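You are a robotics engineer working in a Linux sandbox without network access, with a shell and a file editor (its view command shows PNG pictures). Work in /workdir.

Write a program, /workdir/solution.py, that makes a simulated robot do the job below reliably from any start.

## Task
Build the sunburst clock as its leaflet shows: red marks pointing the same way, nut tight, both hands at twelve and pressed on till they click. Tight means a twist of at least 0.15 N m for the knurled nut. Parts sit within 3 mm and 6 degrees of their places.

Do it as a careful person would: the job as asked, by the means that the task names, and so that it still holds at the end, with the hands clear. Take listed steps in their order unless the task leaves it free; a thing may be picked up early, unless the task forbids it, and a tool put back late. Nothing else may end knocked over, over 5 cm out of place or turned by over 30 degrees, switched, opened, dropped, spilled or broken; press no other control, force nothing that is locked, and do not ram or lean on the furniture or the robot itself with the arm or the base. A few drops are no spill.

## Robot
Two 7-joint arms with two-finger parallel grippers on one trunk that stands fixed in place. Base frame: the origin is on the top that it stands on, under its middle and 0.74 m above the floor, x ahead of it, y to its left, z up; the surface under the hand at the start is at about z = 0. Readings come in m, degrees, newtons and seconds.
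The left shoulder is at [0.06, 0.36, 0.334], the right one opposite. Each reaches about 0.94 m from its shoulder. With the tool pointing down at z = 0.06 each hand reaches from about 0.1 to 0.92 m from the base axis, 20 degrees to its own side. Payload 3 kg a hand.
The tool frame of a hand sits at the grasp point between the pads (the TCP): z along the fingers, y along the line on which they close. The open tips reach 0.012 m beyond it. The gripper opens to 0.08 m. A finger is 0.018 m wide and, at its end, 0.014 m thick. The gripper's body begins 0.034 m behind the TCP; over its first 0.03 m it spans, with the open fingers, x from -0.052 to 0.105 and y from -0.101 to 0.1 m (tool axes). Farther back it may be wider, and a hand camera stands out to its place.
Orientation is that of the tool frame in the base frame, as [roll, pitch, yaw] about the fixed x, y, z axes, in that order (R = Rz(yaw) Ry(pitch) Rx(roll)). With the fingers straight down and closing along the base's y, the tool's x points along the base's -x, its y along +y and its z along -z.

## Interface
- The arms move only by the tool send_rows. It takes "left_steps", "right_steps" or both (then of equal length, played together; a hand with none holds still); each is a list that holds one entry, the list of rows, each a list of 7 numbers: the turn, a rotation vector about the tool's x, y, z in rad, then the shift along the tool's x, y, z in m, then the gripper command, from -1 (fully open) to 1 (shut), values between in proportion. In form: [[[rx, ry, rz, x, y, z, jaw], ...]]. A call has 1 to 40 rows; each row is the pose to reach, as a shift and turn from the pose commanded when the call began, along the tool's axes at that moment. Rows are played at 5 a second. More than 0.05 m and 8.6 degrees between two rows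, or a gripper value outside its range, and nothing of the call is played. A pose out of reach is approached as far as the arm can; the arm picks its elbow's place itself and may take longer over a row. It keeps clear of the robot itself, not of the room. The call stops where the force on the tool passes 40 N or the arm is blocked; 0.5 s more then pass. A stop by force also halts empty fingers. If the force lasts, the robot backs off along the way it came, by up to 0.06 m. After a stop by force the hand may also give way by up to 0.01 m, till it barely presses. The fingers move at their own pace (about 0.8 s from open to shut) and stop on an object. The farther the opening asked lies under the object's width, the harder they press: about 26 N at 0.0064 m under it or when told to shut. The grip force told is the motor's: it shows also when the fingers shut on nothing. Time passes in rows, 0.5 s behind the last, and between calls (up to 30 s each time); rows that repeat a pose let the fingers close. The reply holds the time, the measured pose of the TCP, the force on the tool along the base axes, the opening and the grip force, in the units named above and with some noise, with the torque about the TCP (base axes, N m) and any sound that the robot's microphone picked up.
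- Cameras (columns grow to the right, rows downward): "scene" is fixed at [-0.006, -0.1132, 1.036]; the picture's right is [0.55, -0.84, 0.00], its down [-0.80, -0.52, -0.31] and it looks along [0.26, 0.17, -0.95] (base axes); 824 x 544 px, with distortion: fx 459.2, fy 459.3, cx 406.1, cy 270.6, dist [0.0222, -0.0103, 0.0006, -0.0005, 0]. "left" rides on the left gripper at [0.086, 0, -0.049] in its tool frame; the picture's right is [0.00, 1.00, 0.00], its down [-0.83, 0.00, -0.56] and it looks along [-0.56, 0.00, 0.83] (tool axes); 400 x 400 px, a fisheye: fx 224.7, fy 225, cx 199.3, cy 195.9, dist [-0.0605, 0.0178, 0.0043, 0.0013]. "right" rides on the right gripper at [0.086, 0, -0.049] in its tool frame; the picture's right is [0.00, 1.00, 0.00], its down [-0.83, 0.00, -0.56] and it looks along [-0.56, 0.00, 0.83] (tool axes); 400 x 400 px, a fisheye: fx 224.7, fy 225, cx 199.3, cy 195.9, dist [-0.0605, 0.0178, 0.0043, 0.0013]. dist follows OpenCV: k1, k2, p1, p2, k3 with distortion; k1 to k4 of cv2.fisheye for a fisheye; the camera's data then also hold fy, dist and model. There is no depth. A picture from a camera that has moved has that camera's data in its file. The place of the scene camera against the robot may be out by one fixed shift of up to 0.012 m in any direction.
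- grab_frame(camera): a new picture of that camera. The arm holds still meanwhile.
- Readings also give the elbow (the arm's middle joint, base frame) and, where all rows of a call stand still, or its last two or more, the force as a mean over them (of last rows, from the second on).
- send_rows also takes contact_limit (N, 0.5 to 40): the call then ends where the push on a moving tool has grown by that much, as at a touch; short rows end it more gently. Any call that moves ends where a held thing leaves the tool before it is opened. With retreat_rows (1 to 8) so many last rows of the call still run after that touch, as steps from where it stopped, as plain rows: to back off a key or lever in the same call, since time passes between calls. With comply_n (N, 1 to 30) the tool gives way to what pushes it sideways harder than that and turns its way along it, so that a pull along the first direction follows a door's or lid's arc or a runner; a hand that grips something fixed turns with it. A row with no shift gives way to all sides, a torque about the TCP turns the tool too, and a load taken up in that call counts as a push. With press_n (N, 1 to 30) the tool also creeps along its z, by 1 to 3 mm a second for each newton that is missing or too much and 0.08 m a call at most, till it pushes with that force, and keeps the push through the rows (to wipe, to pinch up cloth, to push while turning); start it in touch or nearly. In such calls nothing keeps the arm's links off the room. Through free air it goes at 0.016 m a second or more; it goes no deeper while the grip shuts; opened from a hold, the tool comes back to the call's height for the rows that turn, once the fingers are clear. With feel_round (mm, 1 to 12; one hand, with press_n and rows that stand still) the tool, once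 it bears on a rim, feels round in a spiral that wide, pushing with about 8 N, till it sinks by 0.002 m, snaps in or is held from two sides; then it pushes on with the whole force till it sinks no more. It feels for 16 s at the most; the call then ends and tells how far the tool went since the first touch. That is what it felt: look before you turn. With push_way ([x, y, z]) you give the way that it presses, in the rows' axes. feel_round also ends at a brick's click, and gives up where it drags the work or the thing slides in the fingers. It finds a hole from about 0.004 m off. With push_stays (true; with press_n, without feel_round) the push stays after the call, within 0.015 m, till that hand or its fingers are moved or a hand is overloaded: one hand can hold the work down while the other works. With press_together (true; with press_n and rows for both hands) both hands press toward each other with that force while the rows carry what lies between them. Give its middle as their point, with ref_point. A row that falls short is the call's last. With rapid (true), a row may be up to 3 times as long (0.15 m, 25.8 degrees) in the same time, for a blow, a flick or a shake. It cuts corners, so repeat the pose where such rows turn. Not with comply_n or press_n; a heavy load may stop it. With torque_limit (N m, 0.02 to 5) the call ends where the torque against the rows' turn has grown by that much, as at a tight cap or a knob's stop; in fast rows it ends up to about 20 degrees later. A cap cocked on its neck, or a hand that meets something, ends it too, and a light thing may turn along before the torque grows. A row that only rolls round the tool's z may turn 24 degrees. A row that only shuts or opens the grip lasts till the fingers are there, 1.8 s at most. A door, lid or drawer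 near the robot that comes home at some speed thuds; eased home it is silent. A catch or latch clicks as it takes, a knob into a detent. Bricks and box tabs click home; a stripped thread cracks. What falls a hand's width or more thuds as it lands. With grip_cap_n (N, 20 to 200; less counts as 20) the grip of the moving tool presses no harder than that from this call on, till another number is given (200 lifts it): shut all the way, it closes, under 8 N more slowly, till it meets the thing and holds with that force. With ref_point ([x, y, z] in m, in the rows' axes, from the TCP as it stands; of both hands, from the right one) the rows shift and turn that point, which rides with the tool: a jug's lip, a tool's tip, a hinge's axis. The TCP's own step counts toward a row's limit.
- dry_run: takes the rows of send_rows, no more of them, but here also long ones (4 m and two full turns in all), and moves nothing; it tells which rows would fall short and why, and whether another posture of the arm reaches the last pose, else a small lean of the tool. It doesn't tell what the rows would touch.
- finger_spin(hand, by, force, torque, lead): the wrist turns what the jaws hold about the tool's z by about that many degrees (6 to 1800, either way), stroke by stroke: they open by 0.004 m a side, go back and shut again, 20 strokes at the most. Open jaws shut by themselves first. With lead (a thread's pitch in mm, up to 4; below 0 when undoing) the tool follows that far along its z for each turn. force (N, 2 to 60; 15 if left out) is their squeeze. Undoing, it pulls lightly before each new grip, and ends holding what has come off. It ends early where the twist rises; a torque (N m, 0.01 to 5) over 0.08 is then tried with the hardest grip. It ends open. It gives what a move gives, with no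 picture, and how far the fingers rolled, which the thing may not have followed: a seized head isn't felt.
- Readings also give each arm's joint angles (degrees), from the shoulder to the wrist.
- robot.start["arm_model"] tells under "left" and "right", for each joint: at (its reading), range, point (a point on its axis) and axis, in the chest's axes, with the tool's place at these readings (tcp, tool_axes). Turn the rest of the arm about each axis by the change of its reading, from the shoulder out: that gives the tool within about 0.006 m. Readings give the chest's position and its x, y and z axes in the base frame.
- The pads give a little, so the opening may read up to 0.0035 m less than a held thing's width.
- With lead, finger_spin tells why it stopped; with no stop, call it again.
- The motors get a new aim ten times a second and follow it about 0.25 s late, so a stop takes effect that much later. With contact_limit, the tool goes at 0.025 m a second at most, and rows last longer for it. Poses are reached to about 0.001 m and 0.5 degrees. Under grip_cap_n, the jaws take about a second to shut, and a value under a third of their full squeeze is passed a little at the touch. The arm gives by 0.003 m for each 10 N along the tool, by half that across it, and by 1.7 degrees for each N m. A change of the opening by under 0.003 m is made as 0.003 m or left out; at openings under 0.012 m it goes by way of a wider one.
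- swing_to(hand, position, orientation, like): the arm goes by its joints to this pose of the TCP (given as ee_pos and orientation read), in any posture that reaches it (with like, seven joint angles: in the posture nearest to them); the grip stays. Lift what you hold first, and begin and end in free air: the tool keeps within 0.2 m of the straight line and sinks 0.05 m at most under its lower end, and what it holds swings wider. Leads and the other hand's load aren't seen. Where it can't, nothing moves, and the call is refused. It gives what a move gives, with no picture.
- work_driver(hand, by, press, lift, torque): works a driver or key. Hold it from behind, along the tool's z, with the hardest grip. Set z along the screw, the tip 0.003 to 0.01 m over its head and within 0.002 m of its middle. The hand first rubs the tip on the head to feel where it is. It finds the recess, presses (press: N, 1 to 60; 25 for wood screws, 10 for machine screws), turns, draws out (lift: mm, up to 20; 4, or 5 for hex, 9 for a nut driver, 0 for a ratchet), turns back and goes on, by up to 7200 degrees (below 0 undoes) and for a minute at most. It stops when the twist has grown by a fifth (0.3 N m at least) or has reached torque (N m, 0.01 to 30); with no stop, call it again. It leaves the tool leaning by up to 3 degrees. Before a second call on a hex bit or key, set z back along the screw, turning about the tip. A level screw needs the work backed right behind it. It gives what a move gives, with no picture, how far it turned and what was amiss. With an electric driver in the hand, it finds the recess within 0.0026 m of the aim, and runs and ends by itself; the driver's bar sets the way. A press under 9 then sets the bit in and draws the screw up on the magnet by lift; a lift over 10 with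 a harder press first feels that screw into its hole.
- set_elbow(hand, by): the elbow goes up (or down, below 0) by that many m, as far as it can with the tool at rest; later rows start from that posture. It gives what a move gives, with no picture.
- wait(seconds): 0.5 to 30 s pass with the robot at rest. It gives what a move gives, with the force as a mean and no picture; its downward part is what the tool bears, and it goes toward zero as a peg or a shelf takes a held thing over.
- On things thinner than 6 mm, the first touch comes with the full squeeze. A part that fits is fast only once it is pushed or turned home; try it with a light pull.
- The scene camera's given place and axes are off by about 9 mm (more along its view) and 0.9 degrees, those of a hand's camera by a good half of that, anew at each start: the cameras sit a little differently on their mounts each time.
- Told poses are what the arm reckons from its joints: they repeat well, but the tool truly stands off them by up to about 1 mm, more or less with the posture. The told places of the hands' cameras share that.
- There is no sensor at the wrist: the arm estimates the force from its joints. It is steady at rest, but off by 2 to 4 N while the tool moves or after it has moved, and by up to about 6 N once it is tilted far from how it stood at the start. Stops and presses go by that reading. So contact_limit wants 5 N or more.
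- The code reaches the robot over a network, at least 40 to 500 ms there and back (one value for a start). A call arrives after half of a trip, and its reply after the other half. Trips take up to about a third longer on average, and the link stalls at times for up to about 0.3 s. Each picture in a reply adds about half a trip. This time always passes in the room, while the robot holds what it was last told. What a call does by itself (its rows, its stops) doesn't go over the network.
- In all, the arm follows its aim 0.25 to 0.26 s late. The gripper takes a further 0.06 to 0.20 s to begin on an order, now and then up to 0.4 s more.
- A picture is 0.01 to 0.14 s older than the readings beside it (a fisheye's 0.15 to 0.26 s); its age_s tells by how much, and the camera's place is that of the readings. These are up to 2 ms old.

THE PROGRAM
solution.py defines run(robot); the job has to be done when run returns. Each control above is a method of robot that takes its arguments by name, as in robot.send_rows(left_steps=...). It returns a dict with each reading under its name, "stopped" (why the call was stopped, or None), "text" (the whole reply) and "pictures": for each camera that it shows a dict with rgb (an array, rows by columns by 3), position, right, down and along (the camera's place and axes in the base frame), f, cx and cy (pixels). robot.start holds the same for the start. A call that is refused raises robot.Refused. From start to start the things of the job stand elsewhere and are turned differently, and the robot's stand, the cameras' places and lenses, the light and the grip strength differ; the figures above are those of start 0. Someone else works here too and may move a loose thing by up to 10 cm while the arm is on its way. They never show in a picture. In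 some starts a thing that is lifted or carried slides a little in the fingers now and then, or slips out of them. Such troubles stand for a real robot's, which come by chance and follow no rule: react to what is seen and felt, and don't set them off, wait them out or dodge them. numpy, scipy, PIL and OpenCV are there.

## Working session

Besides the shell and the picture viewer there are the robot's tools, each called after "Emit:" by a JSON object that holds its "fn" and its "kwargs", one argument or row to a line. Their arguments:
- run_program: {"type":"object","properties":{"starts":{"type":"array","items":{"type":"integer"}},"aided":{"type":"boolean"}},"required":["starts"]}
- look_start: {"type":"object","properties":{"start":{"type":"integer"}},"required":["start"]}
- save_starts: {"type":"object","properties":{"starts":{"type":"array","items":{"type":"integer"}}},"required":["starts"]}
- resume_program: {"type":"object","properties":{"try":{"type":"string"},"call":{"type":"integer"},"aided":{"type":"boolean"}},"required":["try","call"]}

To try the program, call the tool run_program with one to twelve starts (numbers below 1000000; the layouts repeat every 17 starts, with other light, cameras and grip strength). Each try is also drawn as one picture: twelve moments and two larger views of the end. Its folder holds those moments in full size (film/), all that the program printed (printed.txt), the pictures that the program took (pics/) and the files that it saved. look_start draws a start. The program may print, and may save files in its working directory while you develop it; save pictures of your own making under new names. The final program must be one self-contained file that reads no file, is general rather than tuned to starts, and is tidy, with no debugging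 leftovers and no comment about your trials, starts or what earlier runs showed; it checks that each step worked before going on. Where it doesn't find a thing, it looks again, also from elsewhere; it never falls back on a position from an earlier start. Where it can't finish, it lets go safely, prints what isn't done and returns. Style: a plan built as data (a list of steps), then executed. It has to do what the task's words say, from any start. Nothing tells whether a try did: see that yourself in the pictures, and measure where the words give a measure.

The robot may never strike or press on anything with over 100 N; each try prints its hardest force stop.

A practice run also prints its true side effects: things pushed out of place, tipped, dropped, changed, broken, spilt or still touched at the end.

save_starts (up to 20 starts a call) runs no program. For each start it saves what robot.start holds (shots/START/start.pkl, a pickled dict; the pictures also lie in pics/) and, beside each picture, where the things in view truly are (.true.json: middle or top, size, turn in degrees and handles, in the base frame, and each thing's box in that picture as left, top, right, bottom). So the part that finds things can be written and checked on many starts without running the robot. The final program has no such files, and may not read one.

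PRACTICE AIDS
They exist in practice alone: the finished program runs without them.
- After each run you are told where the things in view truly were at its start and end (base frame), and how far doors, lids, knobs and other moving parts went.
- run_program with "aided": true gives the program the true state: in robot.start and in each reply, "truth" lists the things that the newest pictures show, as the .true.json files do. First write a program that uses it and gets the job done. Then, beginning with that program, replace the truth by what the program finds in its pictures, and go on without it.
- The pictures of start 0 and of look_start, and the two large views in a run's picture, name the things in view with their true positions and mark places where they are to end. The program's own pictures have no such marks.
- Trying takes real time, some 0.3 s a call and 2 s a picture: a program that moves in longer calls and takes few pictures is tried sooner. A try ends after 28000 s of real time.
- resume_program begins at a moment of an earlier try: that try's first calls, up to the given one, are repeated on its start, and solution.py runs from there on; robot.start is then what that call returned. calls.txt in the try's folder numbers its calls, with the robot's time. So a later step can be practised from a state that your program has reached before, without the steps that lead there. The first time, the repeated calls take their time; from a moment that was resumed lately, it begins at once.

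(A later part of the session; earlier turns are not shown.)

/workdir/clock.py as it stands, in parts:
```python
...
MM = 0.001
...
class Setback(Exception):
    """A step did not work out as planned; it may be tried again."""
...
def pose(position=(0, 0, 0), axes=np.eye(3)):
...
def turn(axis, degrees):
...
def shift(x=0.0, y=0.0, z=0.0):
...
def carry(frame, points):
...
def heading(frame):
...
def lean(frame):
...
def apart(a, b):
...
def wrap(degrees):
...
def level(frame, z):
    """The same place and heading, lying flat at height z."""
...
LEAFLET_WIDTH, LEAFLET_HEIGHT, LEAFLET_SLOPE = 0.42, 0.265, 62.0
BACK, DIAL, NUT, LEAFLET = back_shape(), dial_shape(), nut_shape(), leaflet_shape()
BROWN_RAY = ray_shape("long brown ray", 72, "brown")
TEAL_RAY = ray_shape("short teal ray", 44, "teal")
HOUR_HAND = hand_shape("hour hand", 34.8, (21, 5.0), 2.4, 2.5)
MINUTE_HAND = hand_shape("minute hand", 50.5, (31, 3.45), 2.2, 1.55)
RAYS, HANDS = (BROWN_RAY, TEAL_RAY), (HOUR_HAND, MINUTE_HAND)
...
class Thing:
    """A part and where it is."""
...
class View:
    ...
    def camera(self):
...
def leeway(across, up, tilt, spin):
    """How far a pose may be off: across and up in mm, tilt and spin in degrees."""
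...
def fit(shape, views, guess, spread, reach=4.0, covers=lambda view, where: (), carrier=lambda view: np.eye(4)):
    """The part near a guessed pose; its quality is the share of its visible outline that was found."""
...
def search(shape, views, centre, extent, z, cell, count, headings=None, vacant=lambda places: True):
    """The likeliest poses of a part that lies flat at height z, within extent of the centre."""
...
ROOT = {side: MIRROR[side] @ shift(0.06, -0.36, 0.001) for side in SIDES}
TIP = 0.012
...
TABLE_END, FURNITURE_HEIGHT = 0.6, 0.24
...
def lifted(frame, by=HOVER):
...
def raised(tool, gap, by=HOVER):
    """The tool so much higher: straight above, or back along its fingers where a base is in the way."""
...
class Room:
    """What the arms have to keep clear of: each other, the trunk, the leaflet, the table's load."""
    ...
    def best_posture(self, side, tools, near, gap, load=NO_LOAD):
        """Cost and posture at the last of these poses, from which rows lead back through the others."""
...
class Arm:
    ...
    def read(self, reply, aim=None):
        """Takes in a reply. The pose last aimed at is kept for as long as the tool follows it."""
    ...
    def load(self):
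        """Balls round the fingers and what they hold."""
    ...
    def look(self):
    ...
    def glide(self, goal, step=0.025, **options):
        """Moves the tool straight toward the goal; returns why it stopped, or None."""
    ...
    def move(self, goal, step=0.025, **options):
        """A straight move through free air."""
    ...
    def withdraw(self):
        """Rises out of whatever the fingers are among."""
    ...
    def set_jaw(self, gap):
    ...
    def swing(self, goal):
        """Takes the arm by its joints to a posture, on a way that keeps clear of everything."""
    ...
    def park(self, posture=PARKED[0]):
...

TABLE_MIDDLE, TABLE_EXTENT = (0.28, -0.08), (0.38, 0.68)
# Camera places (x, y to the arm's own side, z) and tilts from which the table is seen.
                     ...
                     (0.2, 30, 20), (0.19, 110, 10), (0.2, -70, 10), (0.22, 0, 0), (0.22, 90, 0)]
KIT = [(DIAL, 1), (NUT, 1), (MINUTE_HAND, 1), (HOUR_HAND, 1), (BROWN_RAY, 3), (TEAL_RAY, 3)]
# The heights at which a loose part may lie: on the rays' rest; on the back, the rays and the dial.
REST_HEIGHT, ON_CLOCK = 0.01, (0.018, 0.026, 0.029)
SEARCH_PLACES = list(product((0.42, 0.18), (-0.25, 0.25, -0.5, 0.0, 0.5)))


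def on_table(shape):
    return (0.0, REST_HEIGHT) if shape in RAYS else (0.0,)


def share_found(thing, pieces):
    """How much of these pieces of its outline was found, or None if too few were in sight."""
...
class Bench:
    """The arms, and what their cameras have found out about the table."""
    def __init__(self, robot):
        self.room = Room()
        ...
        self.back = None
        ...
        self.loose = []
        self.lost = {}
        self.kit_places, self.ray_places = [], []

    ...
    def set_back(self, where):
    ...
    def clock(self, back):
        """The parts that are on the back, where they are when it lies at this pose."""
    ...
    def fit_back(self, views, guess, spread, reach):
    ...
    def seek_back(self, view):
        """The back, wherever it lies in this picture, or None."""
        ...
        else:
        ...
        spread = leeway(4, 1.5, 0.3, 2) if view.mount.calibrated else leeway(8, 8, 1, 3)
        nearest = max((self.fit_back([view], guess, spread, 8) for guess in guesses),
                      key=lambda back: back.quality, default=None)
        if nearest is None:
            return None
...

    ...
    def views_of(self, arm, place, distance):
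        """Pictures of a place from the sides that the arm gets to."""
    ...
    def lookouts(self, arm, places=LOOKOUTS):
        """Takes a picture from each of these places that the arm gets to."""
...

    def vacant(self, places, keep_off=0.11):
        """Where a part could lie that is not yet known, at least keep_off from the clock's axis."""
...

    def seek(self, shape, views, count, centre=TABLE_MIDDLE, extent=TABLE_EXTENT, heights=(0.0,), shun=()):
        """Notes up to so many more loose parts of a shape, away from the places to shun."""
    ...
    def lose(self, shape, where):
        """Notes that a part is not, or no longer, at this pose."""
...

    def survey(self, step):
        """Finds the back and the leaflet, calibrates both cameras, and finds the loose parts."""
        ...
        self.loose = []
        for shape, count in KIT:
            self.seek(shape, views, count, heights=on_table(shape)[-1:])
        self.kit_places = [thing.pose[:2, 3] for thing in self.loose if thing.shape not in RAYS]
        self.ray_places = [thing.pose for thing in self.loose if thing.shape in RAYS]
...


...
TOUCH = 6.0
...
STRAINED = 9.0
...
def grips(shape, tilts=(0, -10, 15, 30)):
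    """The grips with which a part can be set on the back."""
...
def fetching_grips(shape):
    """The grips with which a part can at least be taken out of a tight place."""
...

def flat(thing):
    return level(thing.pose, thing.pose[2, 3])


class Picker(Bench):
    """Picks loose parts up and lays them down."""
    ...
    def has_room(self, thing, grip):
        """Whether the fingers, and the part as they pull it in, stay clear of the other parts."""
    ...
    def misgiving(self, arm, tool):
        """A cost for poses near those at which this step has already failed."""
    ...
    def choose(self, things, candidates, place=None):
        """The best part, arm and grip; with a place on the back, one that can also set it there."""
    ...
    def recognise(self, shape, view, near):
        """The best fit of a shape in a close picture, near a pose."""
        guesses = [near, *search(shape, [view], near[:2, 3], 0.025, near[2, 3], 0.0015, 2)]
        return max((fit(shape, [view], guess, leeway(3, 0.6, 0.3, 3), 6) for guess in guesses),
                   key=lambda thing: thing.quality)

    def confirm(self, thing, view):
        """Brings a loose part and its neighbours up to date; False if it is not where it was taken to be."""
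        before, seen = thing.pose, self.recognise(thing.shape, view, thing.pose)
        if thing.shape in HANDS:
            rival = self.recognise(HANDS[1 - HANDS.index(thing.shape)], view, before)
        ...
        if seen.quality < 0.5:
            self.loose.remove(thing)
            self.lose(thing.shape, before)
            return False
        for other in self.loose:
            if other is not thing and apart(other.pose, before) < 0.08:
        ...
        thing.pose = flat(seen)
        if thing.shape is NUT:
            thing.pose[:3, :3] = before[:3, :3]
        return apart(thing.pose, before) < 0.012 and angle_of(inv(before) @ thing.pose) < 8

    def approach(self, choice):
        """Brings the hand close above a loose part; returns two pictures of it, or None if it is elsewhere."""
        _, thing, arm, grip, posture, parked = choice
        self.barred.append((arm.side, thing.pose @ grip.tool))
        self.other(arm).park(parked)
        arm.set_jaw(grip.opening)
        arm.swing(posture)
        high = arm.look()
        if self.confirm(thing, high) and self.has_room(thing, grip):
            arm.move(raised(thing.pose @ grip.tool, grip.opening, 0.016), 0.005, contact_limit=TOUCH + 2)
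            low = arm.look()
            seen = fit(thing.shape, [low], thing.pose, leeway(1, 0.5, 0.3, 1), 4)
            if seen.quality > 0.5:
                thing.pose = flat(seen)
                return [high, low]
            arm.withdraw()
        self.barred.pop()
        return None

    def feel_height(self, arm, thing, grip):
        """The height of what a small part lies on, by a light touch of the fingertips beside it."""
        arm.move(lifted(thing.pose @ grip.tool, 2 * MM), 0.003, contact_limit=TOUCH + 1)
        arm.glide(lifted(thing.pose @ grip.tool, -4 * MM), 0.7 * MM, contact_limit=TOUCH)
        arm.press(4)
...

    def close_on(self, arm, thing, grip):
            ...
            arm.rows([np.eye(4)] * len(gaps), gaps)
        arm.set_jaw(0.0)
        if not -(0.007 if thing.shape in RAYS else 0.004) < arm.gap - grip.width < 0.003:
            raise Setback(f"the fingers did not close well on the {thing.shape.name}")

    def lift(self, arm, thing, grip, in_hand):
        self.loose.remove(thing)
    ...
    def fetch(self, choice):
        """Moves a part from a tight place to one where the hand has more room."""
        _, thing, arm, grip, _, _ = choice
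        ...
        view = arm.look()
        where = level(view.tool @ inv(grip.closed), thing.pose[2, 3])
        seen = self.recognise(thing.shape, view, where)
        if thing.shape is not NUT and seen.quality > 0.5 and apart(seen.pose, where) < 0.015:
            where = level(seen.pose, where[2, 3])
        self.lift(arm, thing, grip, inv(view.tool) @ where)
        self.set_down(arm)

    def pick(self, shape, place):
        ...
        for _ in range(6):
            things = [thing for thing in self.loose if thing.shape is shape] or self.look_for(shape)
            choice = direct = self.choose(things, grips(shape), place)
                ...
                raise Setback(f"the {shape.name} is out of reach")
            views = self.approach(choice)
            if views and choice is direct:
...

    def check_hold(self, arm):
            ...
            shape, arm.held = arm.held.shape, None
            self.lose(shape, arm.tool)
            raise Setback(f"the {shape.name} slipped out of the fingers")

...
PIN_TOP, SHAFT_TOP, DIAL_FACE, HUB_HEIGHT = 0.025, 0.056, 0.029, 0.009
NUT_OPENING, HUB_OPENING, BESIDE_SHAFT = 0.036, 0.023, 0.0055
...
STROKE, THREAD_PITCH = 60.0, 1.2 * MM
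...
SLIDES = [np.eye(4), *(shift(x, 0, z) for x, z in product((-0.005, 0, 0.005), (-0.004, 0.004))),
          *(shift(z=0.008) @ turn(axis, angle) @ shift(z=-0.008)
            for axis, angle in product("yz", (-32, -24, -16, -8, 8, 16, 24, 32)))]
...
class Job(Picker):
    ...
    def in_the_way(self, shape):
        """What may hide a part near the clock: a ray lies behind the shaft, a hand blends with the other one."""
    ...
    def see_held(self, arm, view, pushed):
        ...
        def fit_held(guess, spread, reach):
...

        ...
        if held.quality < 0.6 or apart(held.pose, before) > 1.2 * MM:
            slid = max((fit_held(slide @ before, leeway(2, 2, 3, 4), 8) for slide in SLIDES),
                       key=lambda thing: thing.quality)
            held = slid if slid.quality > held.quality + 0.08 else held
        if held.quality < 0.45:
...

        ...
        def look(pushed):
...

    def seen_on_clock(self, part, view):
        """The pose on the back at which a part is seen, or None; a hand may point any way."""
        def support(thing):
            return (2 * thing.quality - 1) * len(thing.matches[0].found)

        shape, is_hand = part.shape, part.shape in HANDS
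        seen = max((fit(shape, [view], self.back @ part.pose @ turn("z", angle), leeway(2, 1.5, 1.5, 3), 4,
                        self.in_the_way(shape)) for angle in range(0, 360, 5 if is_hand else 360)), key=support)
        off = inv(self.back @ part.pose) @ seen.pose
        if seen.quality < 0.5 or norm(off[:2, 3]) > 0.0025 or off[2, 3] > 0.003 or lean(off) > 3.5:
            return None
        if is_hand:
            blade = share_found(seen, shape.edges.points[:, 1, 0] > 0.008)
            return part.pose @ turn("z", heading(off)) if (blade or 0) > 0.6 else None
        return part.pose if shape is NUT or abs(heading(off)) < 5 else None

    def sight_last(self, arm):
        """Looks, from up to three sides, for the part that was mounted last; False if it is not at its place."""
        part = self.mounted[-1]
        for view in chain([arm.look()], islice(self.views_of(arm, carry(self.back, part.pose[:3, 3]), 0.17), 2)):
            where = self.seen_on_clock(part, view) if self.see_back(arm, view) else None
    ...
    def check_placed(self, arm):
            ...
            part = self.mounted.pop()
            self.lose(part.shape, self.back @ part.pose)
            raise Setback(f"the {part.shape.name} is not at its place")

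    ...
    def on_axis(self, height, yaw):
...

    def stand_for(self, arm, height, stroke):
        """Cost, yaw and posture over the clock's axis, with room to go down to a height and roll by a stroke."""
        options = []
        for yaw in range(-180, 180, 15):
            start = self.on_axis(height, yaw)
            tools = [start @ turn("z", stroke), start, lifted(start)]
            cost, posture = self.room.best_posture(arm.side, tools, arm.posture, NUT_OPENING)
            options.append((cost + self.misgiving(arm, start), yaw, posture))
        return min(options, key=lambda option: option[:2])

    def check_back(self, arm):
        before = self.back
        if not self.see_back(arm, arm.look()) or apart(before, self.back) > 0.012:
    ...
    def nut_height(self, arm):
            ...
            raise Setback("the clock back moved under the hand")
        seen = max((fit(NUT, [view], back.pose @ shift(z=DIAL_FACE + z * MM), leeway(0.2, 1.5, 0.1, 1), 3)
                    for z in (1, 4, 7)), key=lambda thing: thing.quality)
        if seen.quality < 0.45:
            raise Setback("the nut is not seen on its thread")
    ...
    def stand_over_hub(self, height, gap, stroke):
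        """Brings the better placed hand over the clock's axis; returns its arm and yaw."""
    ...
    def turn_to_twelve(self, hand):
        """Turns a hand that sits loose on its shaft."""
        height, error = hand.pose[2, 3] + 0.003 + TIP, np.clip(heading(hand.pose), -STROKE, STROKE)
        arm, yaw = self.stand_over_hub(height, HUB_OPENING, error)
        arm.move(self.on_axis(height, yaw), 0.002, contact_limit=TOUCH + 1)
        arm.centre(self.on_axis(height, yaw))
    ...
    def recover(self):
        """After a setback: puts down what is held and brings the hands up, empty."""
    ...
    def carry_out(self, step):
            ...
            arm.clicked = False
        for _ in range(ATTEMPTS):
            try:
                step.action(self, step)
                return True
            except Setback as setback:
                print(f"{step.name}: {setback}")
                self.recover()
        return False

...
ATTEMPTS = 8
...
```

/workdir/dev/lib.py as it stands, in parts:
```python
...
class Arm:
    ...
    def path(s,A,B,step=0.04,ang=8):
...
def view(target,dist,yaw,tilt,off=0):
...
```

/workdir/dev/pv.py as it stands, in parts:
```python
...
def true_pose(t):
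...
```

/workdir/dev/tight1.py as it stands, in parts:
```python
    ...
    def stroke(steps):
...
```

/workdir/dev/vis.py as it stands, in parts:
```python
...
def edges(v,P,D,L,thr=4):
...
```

```bash
cd /workdir && cp -r src dev/src_v4 && python - <<'EOF'
import re
p='src/f_bench.py'; s=open(p).read()
s=s.replace('''TABLE_MIDDLE, TABLE_EXTENT = (0.28, -0.08), (0.38, 0.68)''','''TABLE_MIDDLE, TABLE_EXTENT = (0.3, -0.08), (0.36, 0.68)''')
s=s.replace('''KIT = [(DIAL, 1), (NUT, 1), (MINUTE_HAND, 1), (HOUR_HAND, 1), (BROWN_RAY, 3), (TEAL_RAY, 3)]
# The heights at which a loose part may lie: on the rays' rest; on the back, the rays and the dial.
REST_HEIGHT, ON_CLOCK = 0.01, (0.018, 0.026, 0.029)
SEARCH_PLACES = list(product((0.42, 0.18), (-0.25, 0.25, -0.5, 0.0, 0.5)))


def on_table(shape):
    return (0.0, REST_HEIGHT) if shape in RAYS else (0.0,)
''','''KIT = {DIAL: 1, NUT: 1, MINUTE_HAND: 1, HOUR_HAND: 1, BROWN_RAY: 3, TEAL_RAY: 3}
# The heights at which a loose part may lie: on the rays' rest, on the rays there, and on the clock.
REST_HEIGHT, ON_RAYS, ON_CLOCK = 0.01, 0.018, (0.028, 0.038, 0.048)
# The ways in which a fallen part may be propped up on something.
PROPS = [np.eye(4), *(turn("z", way) @ turn("y", angle) @ turn("z", -way)
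                      for way, angle in product(range(0, 360, 90), (8, 20)))]
SEARCH_PLACES = list(product((0.42, 0.18), (-0.25, 0.25, -0.5, 0.0, 0.5)))


def on_table(shape):
    return (0.0, REST_HEIGHT) if shape in RAYS else (0.0,)


def lying(thing):
    """The pose of a loose part: flat, unless it is clearly propped up."""
    return thing.pose if lean(thing.pose) > 2.5 else level(thing.pose, thing.pose[2, 3])


def is_astray(thing):
    """Whether a loose part lies aslant or on top of something."""
    return lean(thing.pose) > 2.5 or thing.pose[2, 3] > on_table(thing.shape)[-1] + 0.003


def best_of(things):
    return max(things, key=lambda thing: thing.quality, default=None)


def refit_propped(thing, views):
    """Where a part fits poorly as lying flat, a clearly better fit that has it propped up, if there is one."""
    if thing.quality > 0.7:
        return thing
    fits = [fit(thing.shape, views, level(thing.pose, thing.pose[2, 3] + 0.003) @ prop, leeway(6, 8, 8, 5), 12)
            for prop in PROPS]
    return best_of([thing, *(other for other in fits if other.quality > max(thing.quality + 0.2, 0.7)
                             and -0.003 < carry(other.pose, thing.shape.corners)[:, 2].min() < 0.055)])
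''')
s=s.replace('''        self.lost = {}
''','''        self.last_seen = {}
        self.misses = []
''')
s=s.replace('''        nearest = max((self.fit_back([view], guess, spread, 8) for guess in guesses),
                      key=lambda back: back.quality, default=None)
''','''        nearest = best_of(self.fit_back([view], guess, spread, 8) for guess in guesses)
''')
a=s.index('    def vacant(self'); b=s.index('    def survey(self')
s=s[:a]+'''    def vacant(self, places, keep_off=0.11, z=0.0):
        """Where a part that is not yet known could lie at height z, at least keep_off from the clock's axis."""
        off_axis = norm(places - self.back[:2, 3], axis=-1)
        vacant = (keep_off <= off_axis) & (off_axis < 0.6)
        for x, y, radius in ((0.05, 0.36, 0.08), (0.05, -0.36, 0.08), (-0.01, 0, 0.06)):
            vacant &= norm(places - (x, y), axis=-1) > radius
        if self.room.leaflet is not None:
            x, y = np.moveaxis((places - self.room.leaflet[:2, 3]) @ self.room.leaflet[:2, :2], -1, 0)
            vacant &= (x < np.where(abs(y) > LEAFLET_WIDTH / 2, 0.12, 0.0)) & (y > 0.1 - TABLE_END)
        for thing in self.loose if z < ON_RAYS else ():
            outline = carry(thing.pose, thing.shape.corners)[:, :2]
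            for corner in np.linspace(outline, outline.mean(0), 6).reshape(-1, 2):
                vacant &= norm(places - corner, axis=-1) > 0.012
        return vacant

    def missing(self, shape):
        return KIT[shape] - sum(thing.shape is shape for thing in self.loose + self.mounted)

    def is_known(self, thing):
        return any(norm((other.pose - thing.pose)[:3, 3]) < 0.005 for other in self.loose + self.clock(self.back))

    def credit(self, thing):
        """The quality of a fit, less if little of the part was in sight or if it was missed there before."""
        in_sight = sum(len(m.found) for m in thing.matches) / len(thing.shape.edges.bulge)
        misses = sum(miss.shape is thing.shape and apart(miss.pose, thing.pose) < 0.015 for miss in self.misses)
        return thing.quality * min(2.2 * in_sight / len(thing.matches) ** 0.5, 1) - 0.12 * misses

    def candidates(self, shape, views, heights, centre=TABLE_MIDDLE, extent=TABLE_EXTENT):
        """What looks like a part of this shape that is not yet known, the likeliest first."""
        def vacant(places):
            free = self.vacant(places, 0.0 if z > REST_HEIGHT else 0.065 if self.kit_places else 0.11, z)
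            for other in self.loose + self.clock(self.back):
                if other.shape is shape:
                    free &= norm(places - other.pose[:2, 3], axis=-1) > 0.015
            return free

        things, cell = [], 0.003 if shape is DIAL else 0.002
        for z in heights:
            guesses = search(shape, views, centre, extent, z, cell, 4 * self.missing(shape) + 2, vacant=vacant)
            things += [fit(shape, views, guess, leeway(3, 0.5, 0.3, 6), 3) for guess in guesses]
        return sorted((thing for thing in things if not self.is_known(thing)), key=self.credit, reverse=True)

    def adopt(self, things, least):
        """Notes the likeliest of these as loose parts; False if none of them has enough credit."""
        count = len(self.loose)
        for thing in sorted(things, key=self.credit, reverse=True):
            has_place = self.vacant(thing.pose[:2, 3], 0.0) or thing.quality > 0.8
            if self.credit(thing) > least and self.missing(thing.shape) and has_place and not self.is_known(thing):
                self.loose.append(Thing(thing.shape, lying(thing)))
        return len(self.loose) > count

    def seek_near(self, shape, place):
        """Looks closely round a place for a missing part; False if none is there."""
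        on_clock = norm(place - self.back[:2, 3]) < 0.2
        heights = on_table(shape) + (ON_RAYS,) * int(on_clock or shape in RAYS) + ON_CLOCK * int(on_clock)
        for arm in sorted(self.arms.values(), key=lambda arm: abs(ROOT[arm.side][1, 3] - place[1])):
            views = list(islice(self.views_of(arm, np.r_[place, 0.0], 0.25), 2))
            if views:
                back = on_clock and self.seek_back(views[-1])
                if back:
                    self.set_back(back.pose)
                things = self.candidates(shape, views, heights, place, 0.15)
                if self.adopt([refit_propped(thing, views) for thing in things[:4]], 0.5):
                    return True
        return False

    def look_for(self, shape):
        """Finds a missing part: where it was last seen, where it seems to be from afar, or anywhere else."""
        def places():
            if shape in self.last_seen:
                yield self.last_seen[shape][:2, 3]
            views = [view for arm in self.arms.values() for view in self.lookouts(arm)]
            yield from (thing.pose[:2, 3] for thing in self.candidates(shape, views, on_table(shape))[:3])
            yield from np.array([self.back[:2, 3], *SEARCH_PLACES])

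        if not any(self.seek_near(shape, place) for place in places()):
            raise Setback(f"no {shape.name} was found")

    def forget(self, thing):
        """Notes that a loose part was not to be had where it was taken to be."""
        self.loose.remove(thing)
        self.misses.append(thing)
        self.last_seen[thing.shape] = thing.pose

'''+s[b:]
s=s.replace('''        for shape, count in KIT:
            self.seek(shape, views, count, heights=on_table(shape)[-1:])
''','''        for shapes in ([DIAL], [NUT], HANDS, RAYS):
            self.adopt([thing for shape in shapes for thing in self.candidates(shape, views, on_table(shape)[-1:])], 0.4)
''')
open(p,'w').write(s)

p='src/g_grip.py'; s=open(p).read()
s=s.replace('''def flat(thing):
    return level(thing.pose, thing.pose[2, 3])


''','')
s=s.replace('flat(','lying(')
s=s.replace('''        return max((fit(shape, [view], guess, leeway(3, 0.6, 0.3, 3), 6) for guess in guesses),
                   key=lambda thing: thing.quality)
''','''        return best_of(fit(shape, [view], guess, leeway(3, 0.6, 0.3, 3), 6) for guess in guesses)
''')
s=s.replace('''        before, seen = thing.pose, self.recognise(thing.shape, view, thing.pose)
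''','''        before, seen = thing.pose, refit_propped(self.recognise(thing.shape, view, thing.pose), [view])
''')
s=s.replace('''            self.loose.remove(thing)
            self.lose(thing.shape, before)
            return False
''','''            self.forget(thing)
            return False
''')
s=s.replace('''        if thing.shape is NUT:
            thing.pose[:3, :3] = before[:3, :3]
''','''        if thing.shape is NUT:
            thing.pose = thing.pose @ turn("z", -heading(inv(before) @ thing.pose))
''')
a=s.index('    def approach(self'); b=s.index('    def feel_height')
s=s[:a]+'''    def approach(self, choice):
        """Brings the hand close above a loose part; returns two pictures of it, or None if it is elsewhere."""
        _, thing, arm, grip, posture, parked = choice
        self.barred.append((arm.side, thing.pose @ grip.tool))
        self.other(arm).park(parked)
        arm.set_jaw(grip.opening)
        arm.swing(posture)
        high, astray = arm.look(), is_astray(thing)
        if not self.confirm(thing, high) or not self.has_room(thing, grip) or is_astray(thing) > astray:
            if thing in self.loose:
                self.barred.pop()
            return None
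        arm.move(raised(thing.pose @ grip.tool, grip.opening, 0.016), 0.005, contact_limit=TOUCH + 2)
        low = arm.look()
        seen = fit(thing.shape, [low], thing.pose, leeway(1, 0.5, 0.3, 1), 4)
        if seen.quality > 0.5:
            thing.pose = lying(seen)
            return [high, low]
        arm.withdraw()
        self.forget(thing)
        return None

'''+s[b:]
s=s.replace('''        """Moves a part from a tight place to one where the hand has more room."""''','''        """Moves a part from an awkward place to one where it lies flat and the hand has room."""''')
s=s.replace('''        where = level(view.tool @ inv(grip.closed), thing.pose[2, 3])
        seen = self.recognise(thing.shape, view, where)
        if thing.shape is not NUT and seen.quality > 0.5 and apart(seen.pose, where) < 0.015:
            where = level(seen.pose, where[2, 3])
''','''        where = view.tool @ inv(grip.closed)
        where[2, 3] = thing.pose[2, 3]
        seen = self.recognise(thing.shape, view, where)
        if thing.shape is not NUT and seen.quality > 0.5 and apart(seen.pose, where) < 0.015:
            where = lying(seen)
''')
a=s.index('            things = [thing for thing in self.loose if thing.shape is shape] or'); b=s.index('            views = self.approach(choice)')
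s=s[:a]+'''            if self.missing(shape):
                self.look_for(shape)
            things = [thing for thing in self.loose if thing.shape is shape]
            astray = [thing for thing in things if is_astray(thing)]
            choice = direct = None if astray else self.choose(things, grips(shape), place)
            if direct is None or (direct.cost > STRAINED and not fetched):
                detour = self.choose(astray or things, fetching_grips(shape))
                if detour and (direct is None or detour.cost + 4 < direct.cost):
                    choice = detour
            if choice is None:
                self.forget((astray or things)[0])
                raise Setback(f"the {shape.name} is out of reach")
'''+s[b:]
s=s.replace('''            self.lose(shape, arm.tool)
''','''            self.last_seen[shape] = arm.tool
''')
open(p,'w').write(s)

p='src/h_job.py'; s=open(p).read()
s=s.replace('''            slid = max((fit_held(slide @ before, leeway(2, 2, 3, 4), 8) for slide in SLIDES),
                       key=lambda thing: thing.quality)
''','''            slid = best_of(fit_held(slide @ before, leeway(2, 2, 3, 4), 8) for slide in SLIDES)
''')
s=s.replace('''        seen = max((fit(NUT, [view], back.pose @ shift(z=DIAL_FACE + z * MM), leeway(0.2, 1.5, 0.1, 1), 3)
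                    for z in (1, 4, 7)), key=lambda thing: thing.quality)
''','''        seen = best_of(fit(NUT, [view], back.pose @ shift(z=DIAL_FACE + z * MM), leeway(0.2, 1.5, 0.1, 1), 3)
                       for z in (1, 4, 7))
''')
s=s.replace('''            self.lose(part.shape, self.back @ part.pose)
''','''            self.last_seen[part.shape] = self.back @ part.pose
''')
open(p,'w').write(s)
EOF
bash dev/build.sh; grep -n "lose(\|flat(" clock.py; cat dev/pv.py | head -40; cat runs/051_start46/printed.txt; grep -n "== 11" -A70 runs/051_start46/log.txt | cut -c1-250 | tail -60
```

```text
123:        count = max(round(lengths[-1] / self.pitch), 10 if np.allclose(path[0], path[-1]) else 2)
1321:        if not np.allclose(grip.tool, grip.closed):
1421:        if not np.allclose(grip.tool, grip.closed):
import sys,time; sys.path[:0]=['/workdir','/workdir/dev']
from clock import *
from data import *
from PIL import Image
np.set_printoptions(precision=2,suppress=True,linewidth=200)
def grid(ims,cols,out='/workdir/dev/v.png'):
    ims=list(ims)
    while len(ims)%cols: ims.append(np.zeros_like(ims[0]))
    Image.fromarray(np.vstack([np.hstack(ims[i:i+cols]) for i in range(0,len(ims),cols)])).save(out)
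def true_pose(t):
    n=t['name']; c=t['centre']; z=t['foot_top_z'][0]
    if 'ray' in n and 'rest' not in n: return shift(c[0],c[1],z)@turn('z',t['yaw'])@shift(-.006 if 'brown' in n else .008)
    off={'clock back':-.0103,'short hour hand':-.014,'long minute hand':-.0215,'clock leaflet':-.0965}.get(n,0)
    return shift(c[0],c[1],z)@turn('z',t['yaw']+90)@shift(off)
SH={'clock back':BACK,'short hour hand':HOUR_HAND,'long minute hand':MINUTE_HAND,'clock leaflet':LEAFLET,'clock dial':DIAL,'knurled nut':NUT,'long brown ray':BROWN_RAY,'short teal ray':TEAL_RAY}
def views(d,mounts=None):
    mounts=mounts or {s:Mount() for s in SIDES}; out=[]
    for s in d['shots']:
        v=View(s['pic'],mounts[s['side']],s['gap']); v.tag=s['tag']; v.side=s['side']; v.truth=s['truth']; v.raw=s['pic']['rgb']; out.append(v)
    return out
def tr(v,name,d=None):
    L=[t for t in v.truth if t['name']==name] or ([t for t in d['truth'] if t['name']==name] if d else [])
    return [true_pose(t) for t in L]
def err(A,B):
    return np.r_[(A[:3,3]-B[:3,3])*1e3,wrap(heading(A)-heading(B)),lean(A)]
def overlay(v,m,where,s=2,crop=None,size=None):
    im=cv2.resize(getattr(v,'raw',np.clip(v.image,0,255).astype(np.uint8)),None,fx=s,fy=s,interpolation=cv2.INTER_CUBIC)
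    px=v.pixels(carry(where,m.points)); r=((px-m.pixels)*m.normals).sum(1)
    for p,q,f,e in zip(px,m.pixels,m.found,r):
        col=(0,255,0) if f and abs(e)<.8 else (255,0,255) if f else (0,80,255)
        cv2.circle(im,tuple(np.round((p+.5)*s-.5).astype(int)),1,col,-1)
        if f and abs(e)>=.8: cv2.line(im,tuple(np.round((p+.5)*s-.5).astype(int)),tuple(np.round((q+.5)*s-.5).astype(int)),col,1)
    if crop:
        c=((px.max(0)+px.min(0))/2*s).astype(int) if len(px) else np.array([200*s]*2); h=crop*s//2
        im=np.pad(im,((h,h),(h,h),(0,0)))[c[1]:c[1]+2*h,c[0]:c[0]+2*h].copy()
    return im
import pickle
def cviews(k):
    d=get(k); V=views(d); C=pickle.load(open('/workdir/dev/cals.pkl','rb'))
    for v in V: v.mount.error=C[k,v.side][0]; v.mount.calibrated=True
done 1568 s
421-   fit#557 recognise minute hand q=0.23 n=64 d=[-1.69  0.6   0.04  0.01 -0.05 -3.13] at=[ 118.36 -663.15    0.05]
422-   fit#557 recognise hour hand q=0.52 n=56 d=[ 0.36  1.98 -0.28 -0.    0.01 -3.82] at=[ 122.68 -638.16   -0.26]
423-   fit#557 recognise hour hand q=0.50 n=56 d=[-0.67 -1.19 -0.25  0.01  0.01  1.27] at=[ 122.7  -638.2    -0.24]
424-   fit#557 recognise hour hand q=0.27 n=56 d=[ 0.38 -0.36 -0.07 -0.01  0.02  0.07] at=[ 121.85 -648.43   -0.05]
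425- #558 approach r {'contact_limit': 8.0} z=31.0 F=[1.2, 0.6, -1.0] T=0.19 gap=0.0211/0.0 
426-   fit#560 approach minute hand q=0.97 n=70 d=[-0.39  0.29  0.07 -0.01 -0.06 -0.07] at=[ 123.08 -637.49   -0.39]
427- #561 feel_height r {'contact_limit': 7.0} z=17.5 F=[-0.4, 0.0, -1.7] T=0.14 gap=0.0211/0.1 
428- #562 feel_height r {'contact_limit': 6.0} z=13.7 F=[-0.4, 0.0, -1.3] T=0.18 gap=0.0242/0.0 ['stopped in row 7 (right hand): the force on the tool changed by as much as was asked; the commanded pose now l']
429- #563 feel_height r {'press_n': 4} z=13.6 F=[-0.6, 1.7, 5.1] T=0.18 gap=0.0238/0.1 
430-   fit#560 take minute hand q=0.96 n=140 d=[ 0.8  -0.14 -0.    0.   -0.01  0.05] at=[ 122.86 -638.27    0.09]
431- #565 close_on r {'contact_limit': 7.0} z=15.2 F=[-0.5, 0.5, -2.0] T=0.13 gap=0.024/0.0 
432-   fit#568 take minute hand q=0.93 n=68 d=[-0.29  0.08 -0.   -0.01 -0.08 -0.02] at=[ 122.97 -637.99    0.09]
433-   fit#573 fit_held minute hand q=0.96 n=68 d=[ 0.04 -0.11 -0.01 -0.03 -0.21  0.19] at=[ 1.97 -0.04 14.42]
434-   fit#573 see_back clock back q=0.86 n=293 d=[-2.11 -0.61 -0.23 -0.08  0.13 -0.47] at=[ 336.2  -246.92    0.05]
435- #574 lower r {'contact_limit': 8.0} z=74.5 F=[0.4, 0.6, -0.6] T=0.12 gap=0.011/22.1 
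436-   fit#576 fit_held minute hand q=0.90 n=39 d=[ 0.08  0.04  0.   -0.03  0.12 -0.19] at=[ 2.06 -0.08 14.4 ]
437-   fit#576 see_back clock back q=0.82 n=230 d=[ 0.42  0.13  0.19  0.04  0.12 -0.02] at=[ 336.61 -246.78    0.24]
438- #584 lower r {'contact_limit': 6.0} z=70.3 F=[0.5, -0.4, -1.4] T=0.14 gap=0.011/22.4 ['stopped in row 4 (right hand): the force on the tool changed by as much as was asked; the commanded pose now l']
439-   offset [ 0.19  0.11  6.07 -0.26  0.05  0.3 ]
440- #585 lower r {'press_n': 8} z=64.6 F=[-2.6, 0.7, 6.8] T=0.26 gap=0.011/21.9 
441-   fit#588 fit_held minute hand q=0.91 n=32 d=[ 0.    0.    0.13 -0.36  1.5   0.15] at=[ 2.04 -0.08 14.28]
442-   fit#588 see_back clock back q=0.82 n=211 d=[ 0.4  -0.35  0.19 -0.05 -0.02  0.  ] at=[ 337.02 -247.11    0.43]
443-   offset [-0.33  0.15  0.63 -0.52  1.62  0.39]
444-   fit#592 see_back clock back q=0.80 n=219 d=[-0.09  0.33 -0.12  0.   -0.04 -0.04] at=[ 336.92 -246.78    0.3 ]
445-   fit#592 seen_on_clock minute hand q=1.00 n=40 d=[-0.04  0.08  0.81 -1.26  1.2   2.86] at=[ 337.14 -246.61   50.41]
446-   fit#592 seen_on_clock minute hand q=0.97 n=40 d=[-0.07  0.06  0.8  -1.31  1.32 -2.09] at=[ 337.1  -246.64   50.41]
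447-   fit#592 seen_on_clock minute hand q=1.00 n=40 d=[-0.04  0.1   0.82 -1.22  1.08  7.81] at=[ 337.15 -246.59   50.42]
448-   on clock minute hand 2.8 [('clock bac', [0.348, -0.246, 0.028], -87.0, 0), ('short hou', [0.352, -0.246, 0.044], -86.0, 0), ('long minu', [0.359, -0.244, 0.053], -83.0, 5)]
449-   fit#600 see_back clock back q=0.86 n=306 d=[ 1.62  0.31 -0.27  0.1  -0.11  0.44] at=[ 338.52 -246.4     0.02]
450- #601 stand_on_axis l {'contact_limit': 8.0} z=80.7 F=[0.1, 0.3, -0.6] T=0.04 gap=0.0232/0.0 
451- #602 stand_on_axis l {'contact_limit': 8.0} z=80.7 F=[-0.4, 0.0, -0.6] T=0.02 gap=0.0232/0.1 
452- #603 turn_to_twelve l {'contact_limit': 7.0} z=64.1 F=[-0.3, -0.3, -0.2] T=0.04 gap=0.0232/0.1 
453- #606 turn_to_twelve l {'torque_limit': 0.3} z=64.3 F=[0.2, 1.7, 0.8] T=0.04 gap=0.011/22.1 
454-   fit#610 see_back clock back q=0.83 n=269 d=[ 0.57  0.16  0.24 -0.01 -0.04  0.07] at=[ 339.08 -246.21    0.25]
455-   fit#610 seen_on_clock minute hand q=0.94 n=62 d=[ 0.26 -0.68  0.02 -0.42 -0.54 -3.55] at=[ 339.53 -246.86   49.58]
456-   fit#610 seen_on_clock minute hand q=0.94 n=62 d=[ 0.19 -1.02 -0.23 -0.52 -1.17 -7.75] at=[ 339.59 -247.18   49.33]
457-   fit#610 seen_on_clock minute hand q=0.61 n=33 d=[ 0.56  0.64 -0.16 -0.77  0.2   1.42] at=[ 339.35 -247.05   49.39]
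458-   fit#610 seen_on_clock minute hand q=0.90 n=62 d=[ 0.07  0.15  0.66 -0.5   1.51  9.02] at=[ 339.31 -246.07   50.22]
459-   fit#610 seen_on_clock minute hand q=0.94 n=62 d=[ 0.21 -0.08  0.49 -0.37  0.83  4.86] at=[ 339.41 -246.31   50.05]
460-   fit#610 seen_on_clock minute hand q=0.90 n=62 d=[ 0.26 -0.4   0.22 -0.44  0.18  0.6 ] at=[ 339.47 -246.61   49.77]
461-   on clock minute hand -0.7 [('clock bac', [0.348, -0.246, 0.028], -87.0, 0), ('short hou', [0.352, -0.246, 0.044], -86.0, 0), ('long minu', [0.36, -0.247, 0.054], -92.0, 4)]
462-   fit#614 see_back clock back q=0.83 n=298 d=[-0.31  0.47 -0.43  0.1  -0.09 -0.05] at=[ 338.74 -245.76   -0.17]
463- #615 stand_on_axis l {'contact_limit': 8.0} z=85.2 F=[1.2, -1.9, 0.9] T=0.11 gap=0.0062/0.1 
464- #618 click_home l {'contact_limit': 6.0} z=70.7 F=[0.1, 1.6, 3.9] T=0.14 gap=0.0062/0.0 
465- #619 click_home l {'press_n': 18} z=69.5 F=[-2.1, 8.3, 18.7] T=0.13 gap=0.0066/0.7 ['heard: snap']
466-   fit#623 see_back clock back q=0.87 n=250 d=[-0.16 -0.3   0.33 -0.03  0.04  0.02] at=[ 338.6  -246.08    0.16]
467-   fit#623 seen_on_clock minute hand q=0.81 n=43 d=[ 0.57 -0.53  1.72  0.81  0.03 -4.26] at=[ 339.28 -246.64   49.88]
468-   fit#623 seen_on_clock minute hand q=0.70 n=13 d=[ 0.46  0.62  0.34 -0.4   0.38 -0.11] at=[ 338.02 -245.75   48.5 ]
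469-   fit#623 seen_on_clock minute hand q=0.70 n=13 d=[0.58 0.57 0.37 0.05 0.2  1.37] at=[ 337.98 -245.75   48.53]
470-   fit#623 seen_on_clock minute hand q=0.70 n=13 d=[ 0.56  0.41  0.4  -0.25  0.39 -0.59] at=[ 338.1  -245.77   48.56]
471-   fit#623 seen_on_clock minute hand q=0.67 n=18 d=[0.75 0.15 0.36 0.46 0.52 3.03] at=[ 337.98 -245.85   48.53]
472-   fit#623 seen_on_clock minute hand q=0.61 n=18 d=[ 0.75  0.02  0.39  0.16  0.31 -0.59] at=[ 338.02 -245.8    48.55]
473-   fit#623 seen_on_clock minute hand q=0.67 n=15 d=[ 0.75 -0.04  0.39  0.15  0.35  0.05] at=[ 338.01 -245.81   48.55]
474-   fit#623 seen_on_clock minute hand q=0.70 n=14 d=[ 0.81 -0.2   0.31 -0.09  0.23 -2.35] at=[ 337.97 -245.69   48.47]
475-   fit#623 seen_on_clock minute hand q=0.70 n=14 d=[ 0.74 -0.32  0.32  0.37  0.4   0.  ] at=[ 338.   -245.72   48.49]
476-   fit#623 seen_on_clock minute hand q=0.81 n=43 d=[ 0.73 -0.2   1.51  0.79 -1.3   4.67] at=[ 339.39 -246.43   49.67]
477-   fit#623 seen_on_clock minute hand q=0.84 n=43 d=[ 0.67 -0.38  1.63  0.73 -0.62  0.22] at=[ 339.34 -246.55   49.79]
478-   on clock minute hand -5.5 [('clock bac', [0.348, -0.246, 0.028], -87.0, 0), ('short hou', [0.352, -0.246, 0.044], -86.0, 0), ('long minu', [0.36, -0.247, 0.053], -92.0, 0)]
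479-== 12 hands clear call 623 t=930.4 real=1564
480-== end call 627 t=939.5 real=1568
```

```bash
cd /workdir && python - <<'EOF'
p='src/h_job.py'; s=open(p).read()
a=s.index('    def seen_on_clock(self'); b=s.index('    def sight_last')
s=s[:a]+'''    def seen_on_clock(self, part, view):
        """The pose on the back at which a part is seen, or None. A loose hand may point any way, and droops."""
        def support(thing):
            return (2 * thing.quality - 1) * len(thing.matches[0].found)

        shape, is_hand = part.shape, part.shape in HANDS
        droop = 3.0 if is_hand else 1.5
        seen = max((fit(shape, [view], self.back @ part.pose @ turn("z", angle), leeway(2, 1.5, droop, 3), 4,
                        self.in_the_way(shape)) for angle in range(0, 360, 5 if is_hand else 360)), key=support)
        off = inv(self.back @ part.pose) @ seen.pose
        if seen.quality < 0.5 or norm(off[:2, 3]) > 0.0025 or off[2, 3] > 0.003 or lean(off) > 2.4 * droop:
            return None
        if is_hand:
            # Seen from the side, its droop would pass for a turn.
            _, aside, above = carry(inv(seen.pose), view.camera[:3, 3])
            blade = share_found(seen, shape.edges.points[:, 1, 0] > 0.008)
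            return part.pose @ turn("z", heading(off)) if (blade or 0) > 0.6 and abs(aside) < 0.4 * above else None
        return part.pose if shape is NUT or abs(heading(off)) < 5 else None

'''+s[b:]
s=s.replace('''    def stand_for(self, arm, height, stroke):
        """Cost, yaw and posture over the clock's axis, with room to go down to a height and roll by a stroke."""
        options = []
        for yaw in range(-180, 180, 15):
            start = self.on_axis(height, yaw)
            tools = [start @ turn("z", stroke), start, lifted(start)]
            cost, posture = self.room.best_posture(arm.side, tools, arm.posture, NUT_OPENING)
            options.append((cost + self.misgiving(arm, start), yaw, posture))
        return min(options, key=lambda option: option[:2])
''','''    def stand_for(self, arm, height, stroke):
        """Cost, yaw and posture over the clock's axis, with room to go down to a height and roll by a stroke."""
        top, options = self.clock(self.back)[-1], []
        for angle in range(-180, 180, 15):
            yaw = heading(top.pose) + angle
            start = self.on_axis(height, yaw)
            tools = [start @ turn("z", stroke), start, lifted(start)]
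            cost, posture = self.room.best_posture(arm.side, tools, arm.posture, NUT_OPENING)
            blade_hidden = 3 * np.sin(np.radians(angle)) ** 2 if top.shape in HANDS else 0.0
            options.append((cost + blade_hidden + self.misgiving(arm, start), yaw, posture))
        return min(options, key=lambda option: option[:2])
''')
s=s.replace('''        height, error = hand.pose[2, 3] + 0.003 + TIP, np.clip(heading(hand.pose), -STROKE, STROKE)
        arm, yaw = self.stand_over_hub(height, HUB_OPENING, error)
''','''        height = hand.pose[2, 3] + 0.003 + TIP
        arm, yaw = self.stand_over_hub(height, HUB_OPENING, np.clip(heading(hand.pose), -STROKE, STROKE))
''')
s=s.replace('''        arm.set_jaw(0.0)
        arm.glide(self.on_axis(height, yaw - error), torque_limit=0.3)
''','''        arm.set_jaw(0.0)
        gripped = self.seen_on_clock(hand, arm.look())
        error = np.clip(heading(hand.pose if gripped is None else gripped), -STROKE, STROKE)
        arm.glide(self.on_axis(height, yaw - error), torque_limit=0.3)
''')
s=s.replace('''        for _ in range(ATTEMPTS):
            try:
                step.action(self, step)
                return True
            except Setback as setback:
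                print(f"{step.name}: {setback}")
                self.recover()
''','''        for attempt in range(ATTEMPTS):
            try:
                step.action(self, step)
                return True
            except Setback as setback:
                print(f"{step.name}: {setback}")
                self.recover()
            if attempt % 3 == 2:
                for thing in [thing for thing in self.loose if thing.shape is step.shape]:
                    self.forget(thing)
''')
open(p,'w').write(s)
EOF
bash dev/build.sh
cat > dev/t25.py <<'EOF'
# survey offline: adopt over the stored lookout views, compare with truth
import sys; sys.path[:0]=['/workdir','/workdir/dev']
from show_fits import *
import clock,glob
NAMES={v.name:k for k,v in SH.items()}
runs=sorted(glob.glob('/workdir/runs/0[45]*_start*/state0.pkl'))
runs=[r for r in runs if int(r.split('/')[-2][:3])>=49][int(sys.argv[1])::2]
for p in runs:
    run=p.split('/')[-2]; F,V=load(run); s=pickle.load(open(p,'rb')); t0=time.time()
    vs=[V[n] for n in [f for f in F if f['who']=='seek'][0]['views']]
    b=Bench.__new__(Bench); b.room=Room(); b.room.leaflet=s['leaflet']; b.back=s['back']; b.loose=[]; b.mounted=[]; b.misses=[]; b.kit_places=[]
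    out=[]
    for shapes in ([DIAL],[NUT],HANDS,RAYS):
        C=[t for shape in shapes for t in b.candidates(shape,vs,on_table(shape)[-1:])]
        n=len(b.loose); b.adopt(C,.4)
        for t in b.loose[n:]:
            T=[true_pose(u) for w in vs for u in w.truth or [] if u['name']==NAMES[t.shape.name]]
            e=min([(apart(t.pose,u)*1e3+(0 if t.shape is NUT else abs(wrap(heading(t.pose)-heading(u)))*.3)) for u in T],default=999)
            c=[b.credit(x) for x in C if x.shape is t.shape and apart(x.pose,t.pose)<1e-6][0]
            out.append(f"{t.shape.name.split()[-2 if ' ' in t.shape.name else 0][:3]} {c:.2f}{'' if e<8 else f' WRONG {e:.0f}'}")
    print(run,len(b.loose),out,round(time.time()-t0),flush=True)
EOF
export OMP_NUM_THREADS=1 OPENBLAS_NUM_THREADS=1; (timeout 560 python dev/t25.py 0 > dev/r1.txt 2>&1 &); timeout 560 python dev/t25.py 1 > dev/r2.txt 2>&1; sleep 5; cat dev/r1.txt dev/r2.txt
```

```text
049_start23 10 ['dia 0.70', 'nut 0.82', 'hou 0.71', 'min 0.68', 'tea 0.75', 'bro 0.73', 'tea 0.73', 'bro 0.72', 'bro 0.65', 'tea 0.64'] 69
049_start26 10 ['dia 0.92', 'nut 0.96', 'hou 0.82', 'min 0.80', 'bro 0.92', 'tea 0.87', 'bro 0.86', 'tea 0.85', 'tea 0.83', 'bro 0.77'] 67
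049_start29 10 ['dia 0.87', 'nut 0.82', 'hou 0.82', 'min 0.55', 'tea 0.87', 'tea 0.86', 'bro 0.84', 'bro 0.80', 'tea 0.79', 'bro 0.78'] 64
050_start25 10 ['dia 0.74', 'nut 0.70', 'min 0.78', 'hou 0.63', 'bro 0.86', 'tea 0.83', 'bro 0.82', 'tea 0.81', 'bro 0.79', 'tea 0.75'] 66
050_start30 10 ['dia 0.67', 'nut 0.69', 'min 0.69', 'hou 0.55', 'tea 0.72', 'bro 0.72', 'bro 0.66', 'tea 0.64', 'bro 0.63', 'tea 0.52'] 63
050_start33 10 ['dia 0.79', 'nut 0.91', 'hou 0.74', 'min 0.72', 'tea 0.91', 'bro 0.88', 'bro 0.85', 'tea 0.85', 'tea 0.84', 'bro 0.80'] 64
050_start35 10 ['dia 0.75', 'nut 0.72', 'hou 0.62', 'min 0.62', 'tea 0.72', 'bro 0.72', 'bro 0.66', 'tea 0.61', 'tea 0.59', 'bro 0.49'] 65
050_start37 10 ['dia 0.75', 'nut 0.82', 'hou 0.72', 'min 0.61', 'tea 0.88', 'bro 0.82', 'bro 0.80', 'tea 0.76', 'bro 0.75', 'tea 0.64'] 63
049_start24 10 ['dia 0.79', 'nut 0.78', 'hou 0.74', 'min 0.72', 'bro 0.80', 'bro 0.77', 'bro 0.74', 'tea 0.72', 'tea 0.69', 'tea 0.66'] 69
049_start27 10 ['dia 0.90', 'nut 0.91', 'min 0.80', 'hou 0.78', 'tea 0.79', 'tea 0.78', 'bro 0.77', 'bro 0.77', 'tea 0.73', 'bro 0.70'] 67
049_start32 10 ['dia 0.83', 'nut 0.93', 'hou 0.79', 'min 0.70', 'tea 0.83', 'tea 0.82', 'bro 0.82', 'bro 0.78', 'tea 0.73', 'bro 0.72'] 67
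050_start27 10 ['dia 0.87', 'nut 0.86', 'min 0.80', 'hou 0.77', 'bro 0.76', 'tea 0.73', 'tea 0.73', 'bro 0.71', 'tea 0.70', 'bro 0.64'] 66
050_start31 10 ['dia 0.81', 'nut 0.86', 'min 0.72', 'hou 0.71', 'tea 0.89', 'bro 0.86', 'bro 0.83', 'tea 0.82', 'bro 0.79', 'tea 0.75'] 65
050_start34 10 ['dia 0.88', 'nut 0.91', 'hou 0.80', 'min 0.78', 'tea 0.92', 'tea 0.90', 'bro 0.85', 'tea 0.83', 'bro 0.83', 'bro 0.75'] 64
050_start36 10 ['dia 0.90', 'nut 0.96', 'min 0.81', 'hou 0.80', 'tea 0.79', 'bro 0.75', 'tea 0.72', 'bro 0.69', 'tea 0.66', 'bro 0.65'] 64
050_start38 10 ['dia 0.87', 'nut 0.96', 'hou 0.79', 'min 0.77', 'tea 0.91', 'tea 0.89', 'bro 0.89', 'bro 0.86', 'tea 0.81', 'bro 0.79'] 64
```

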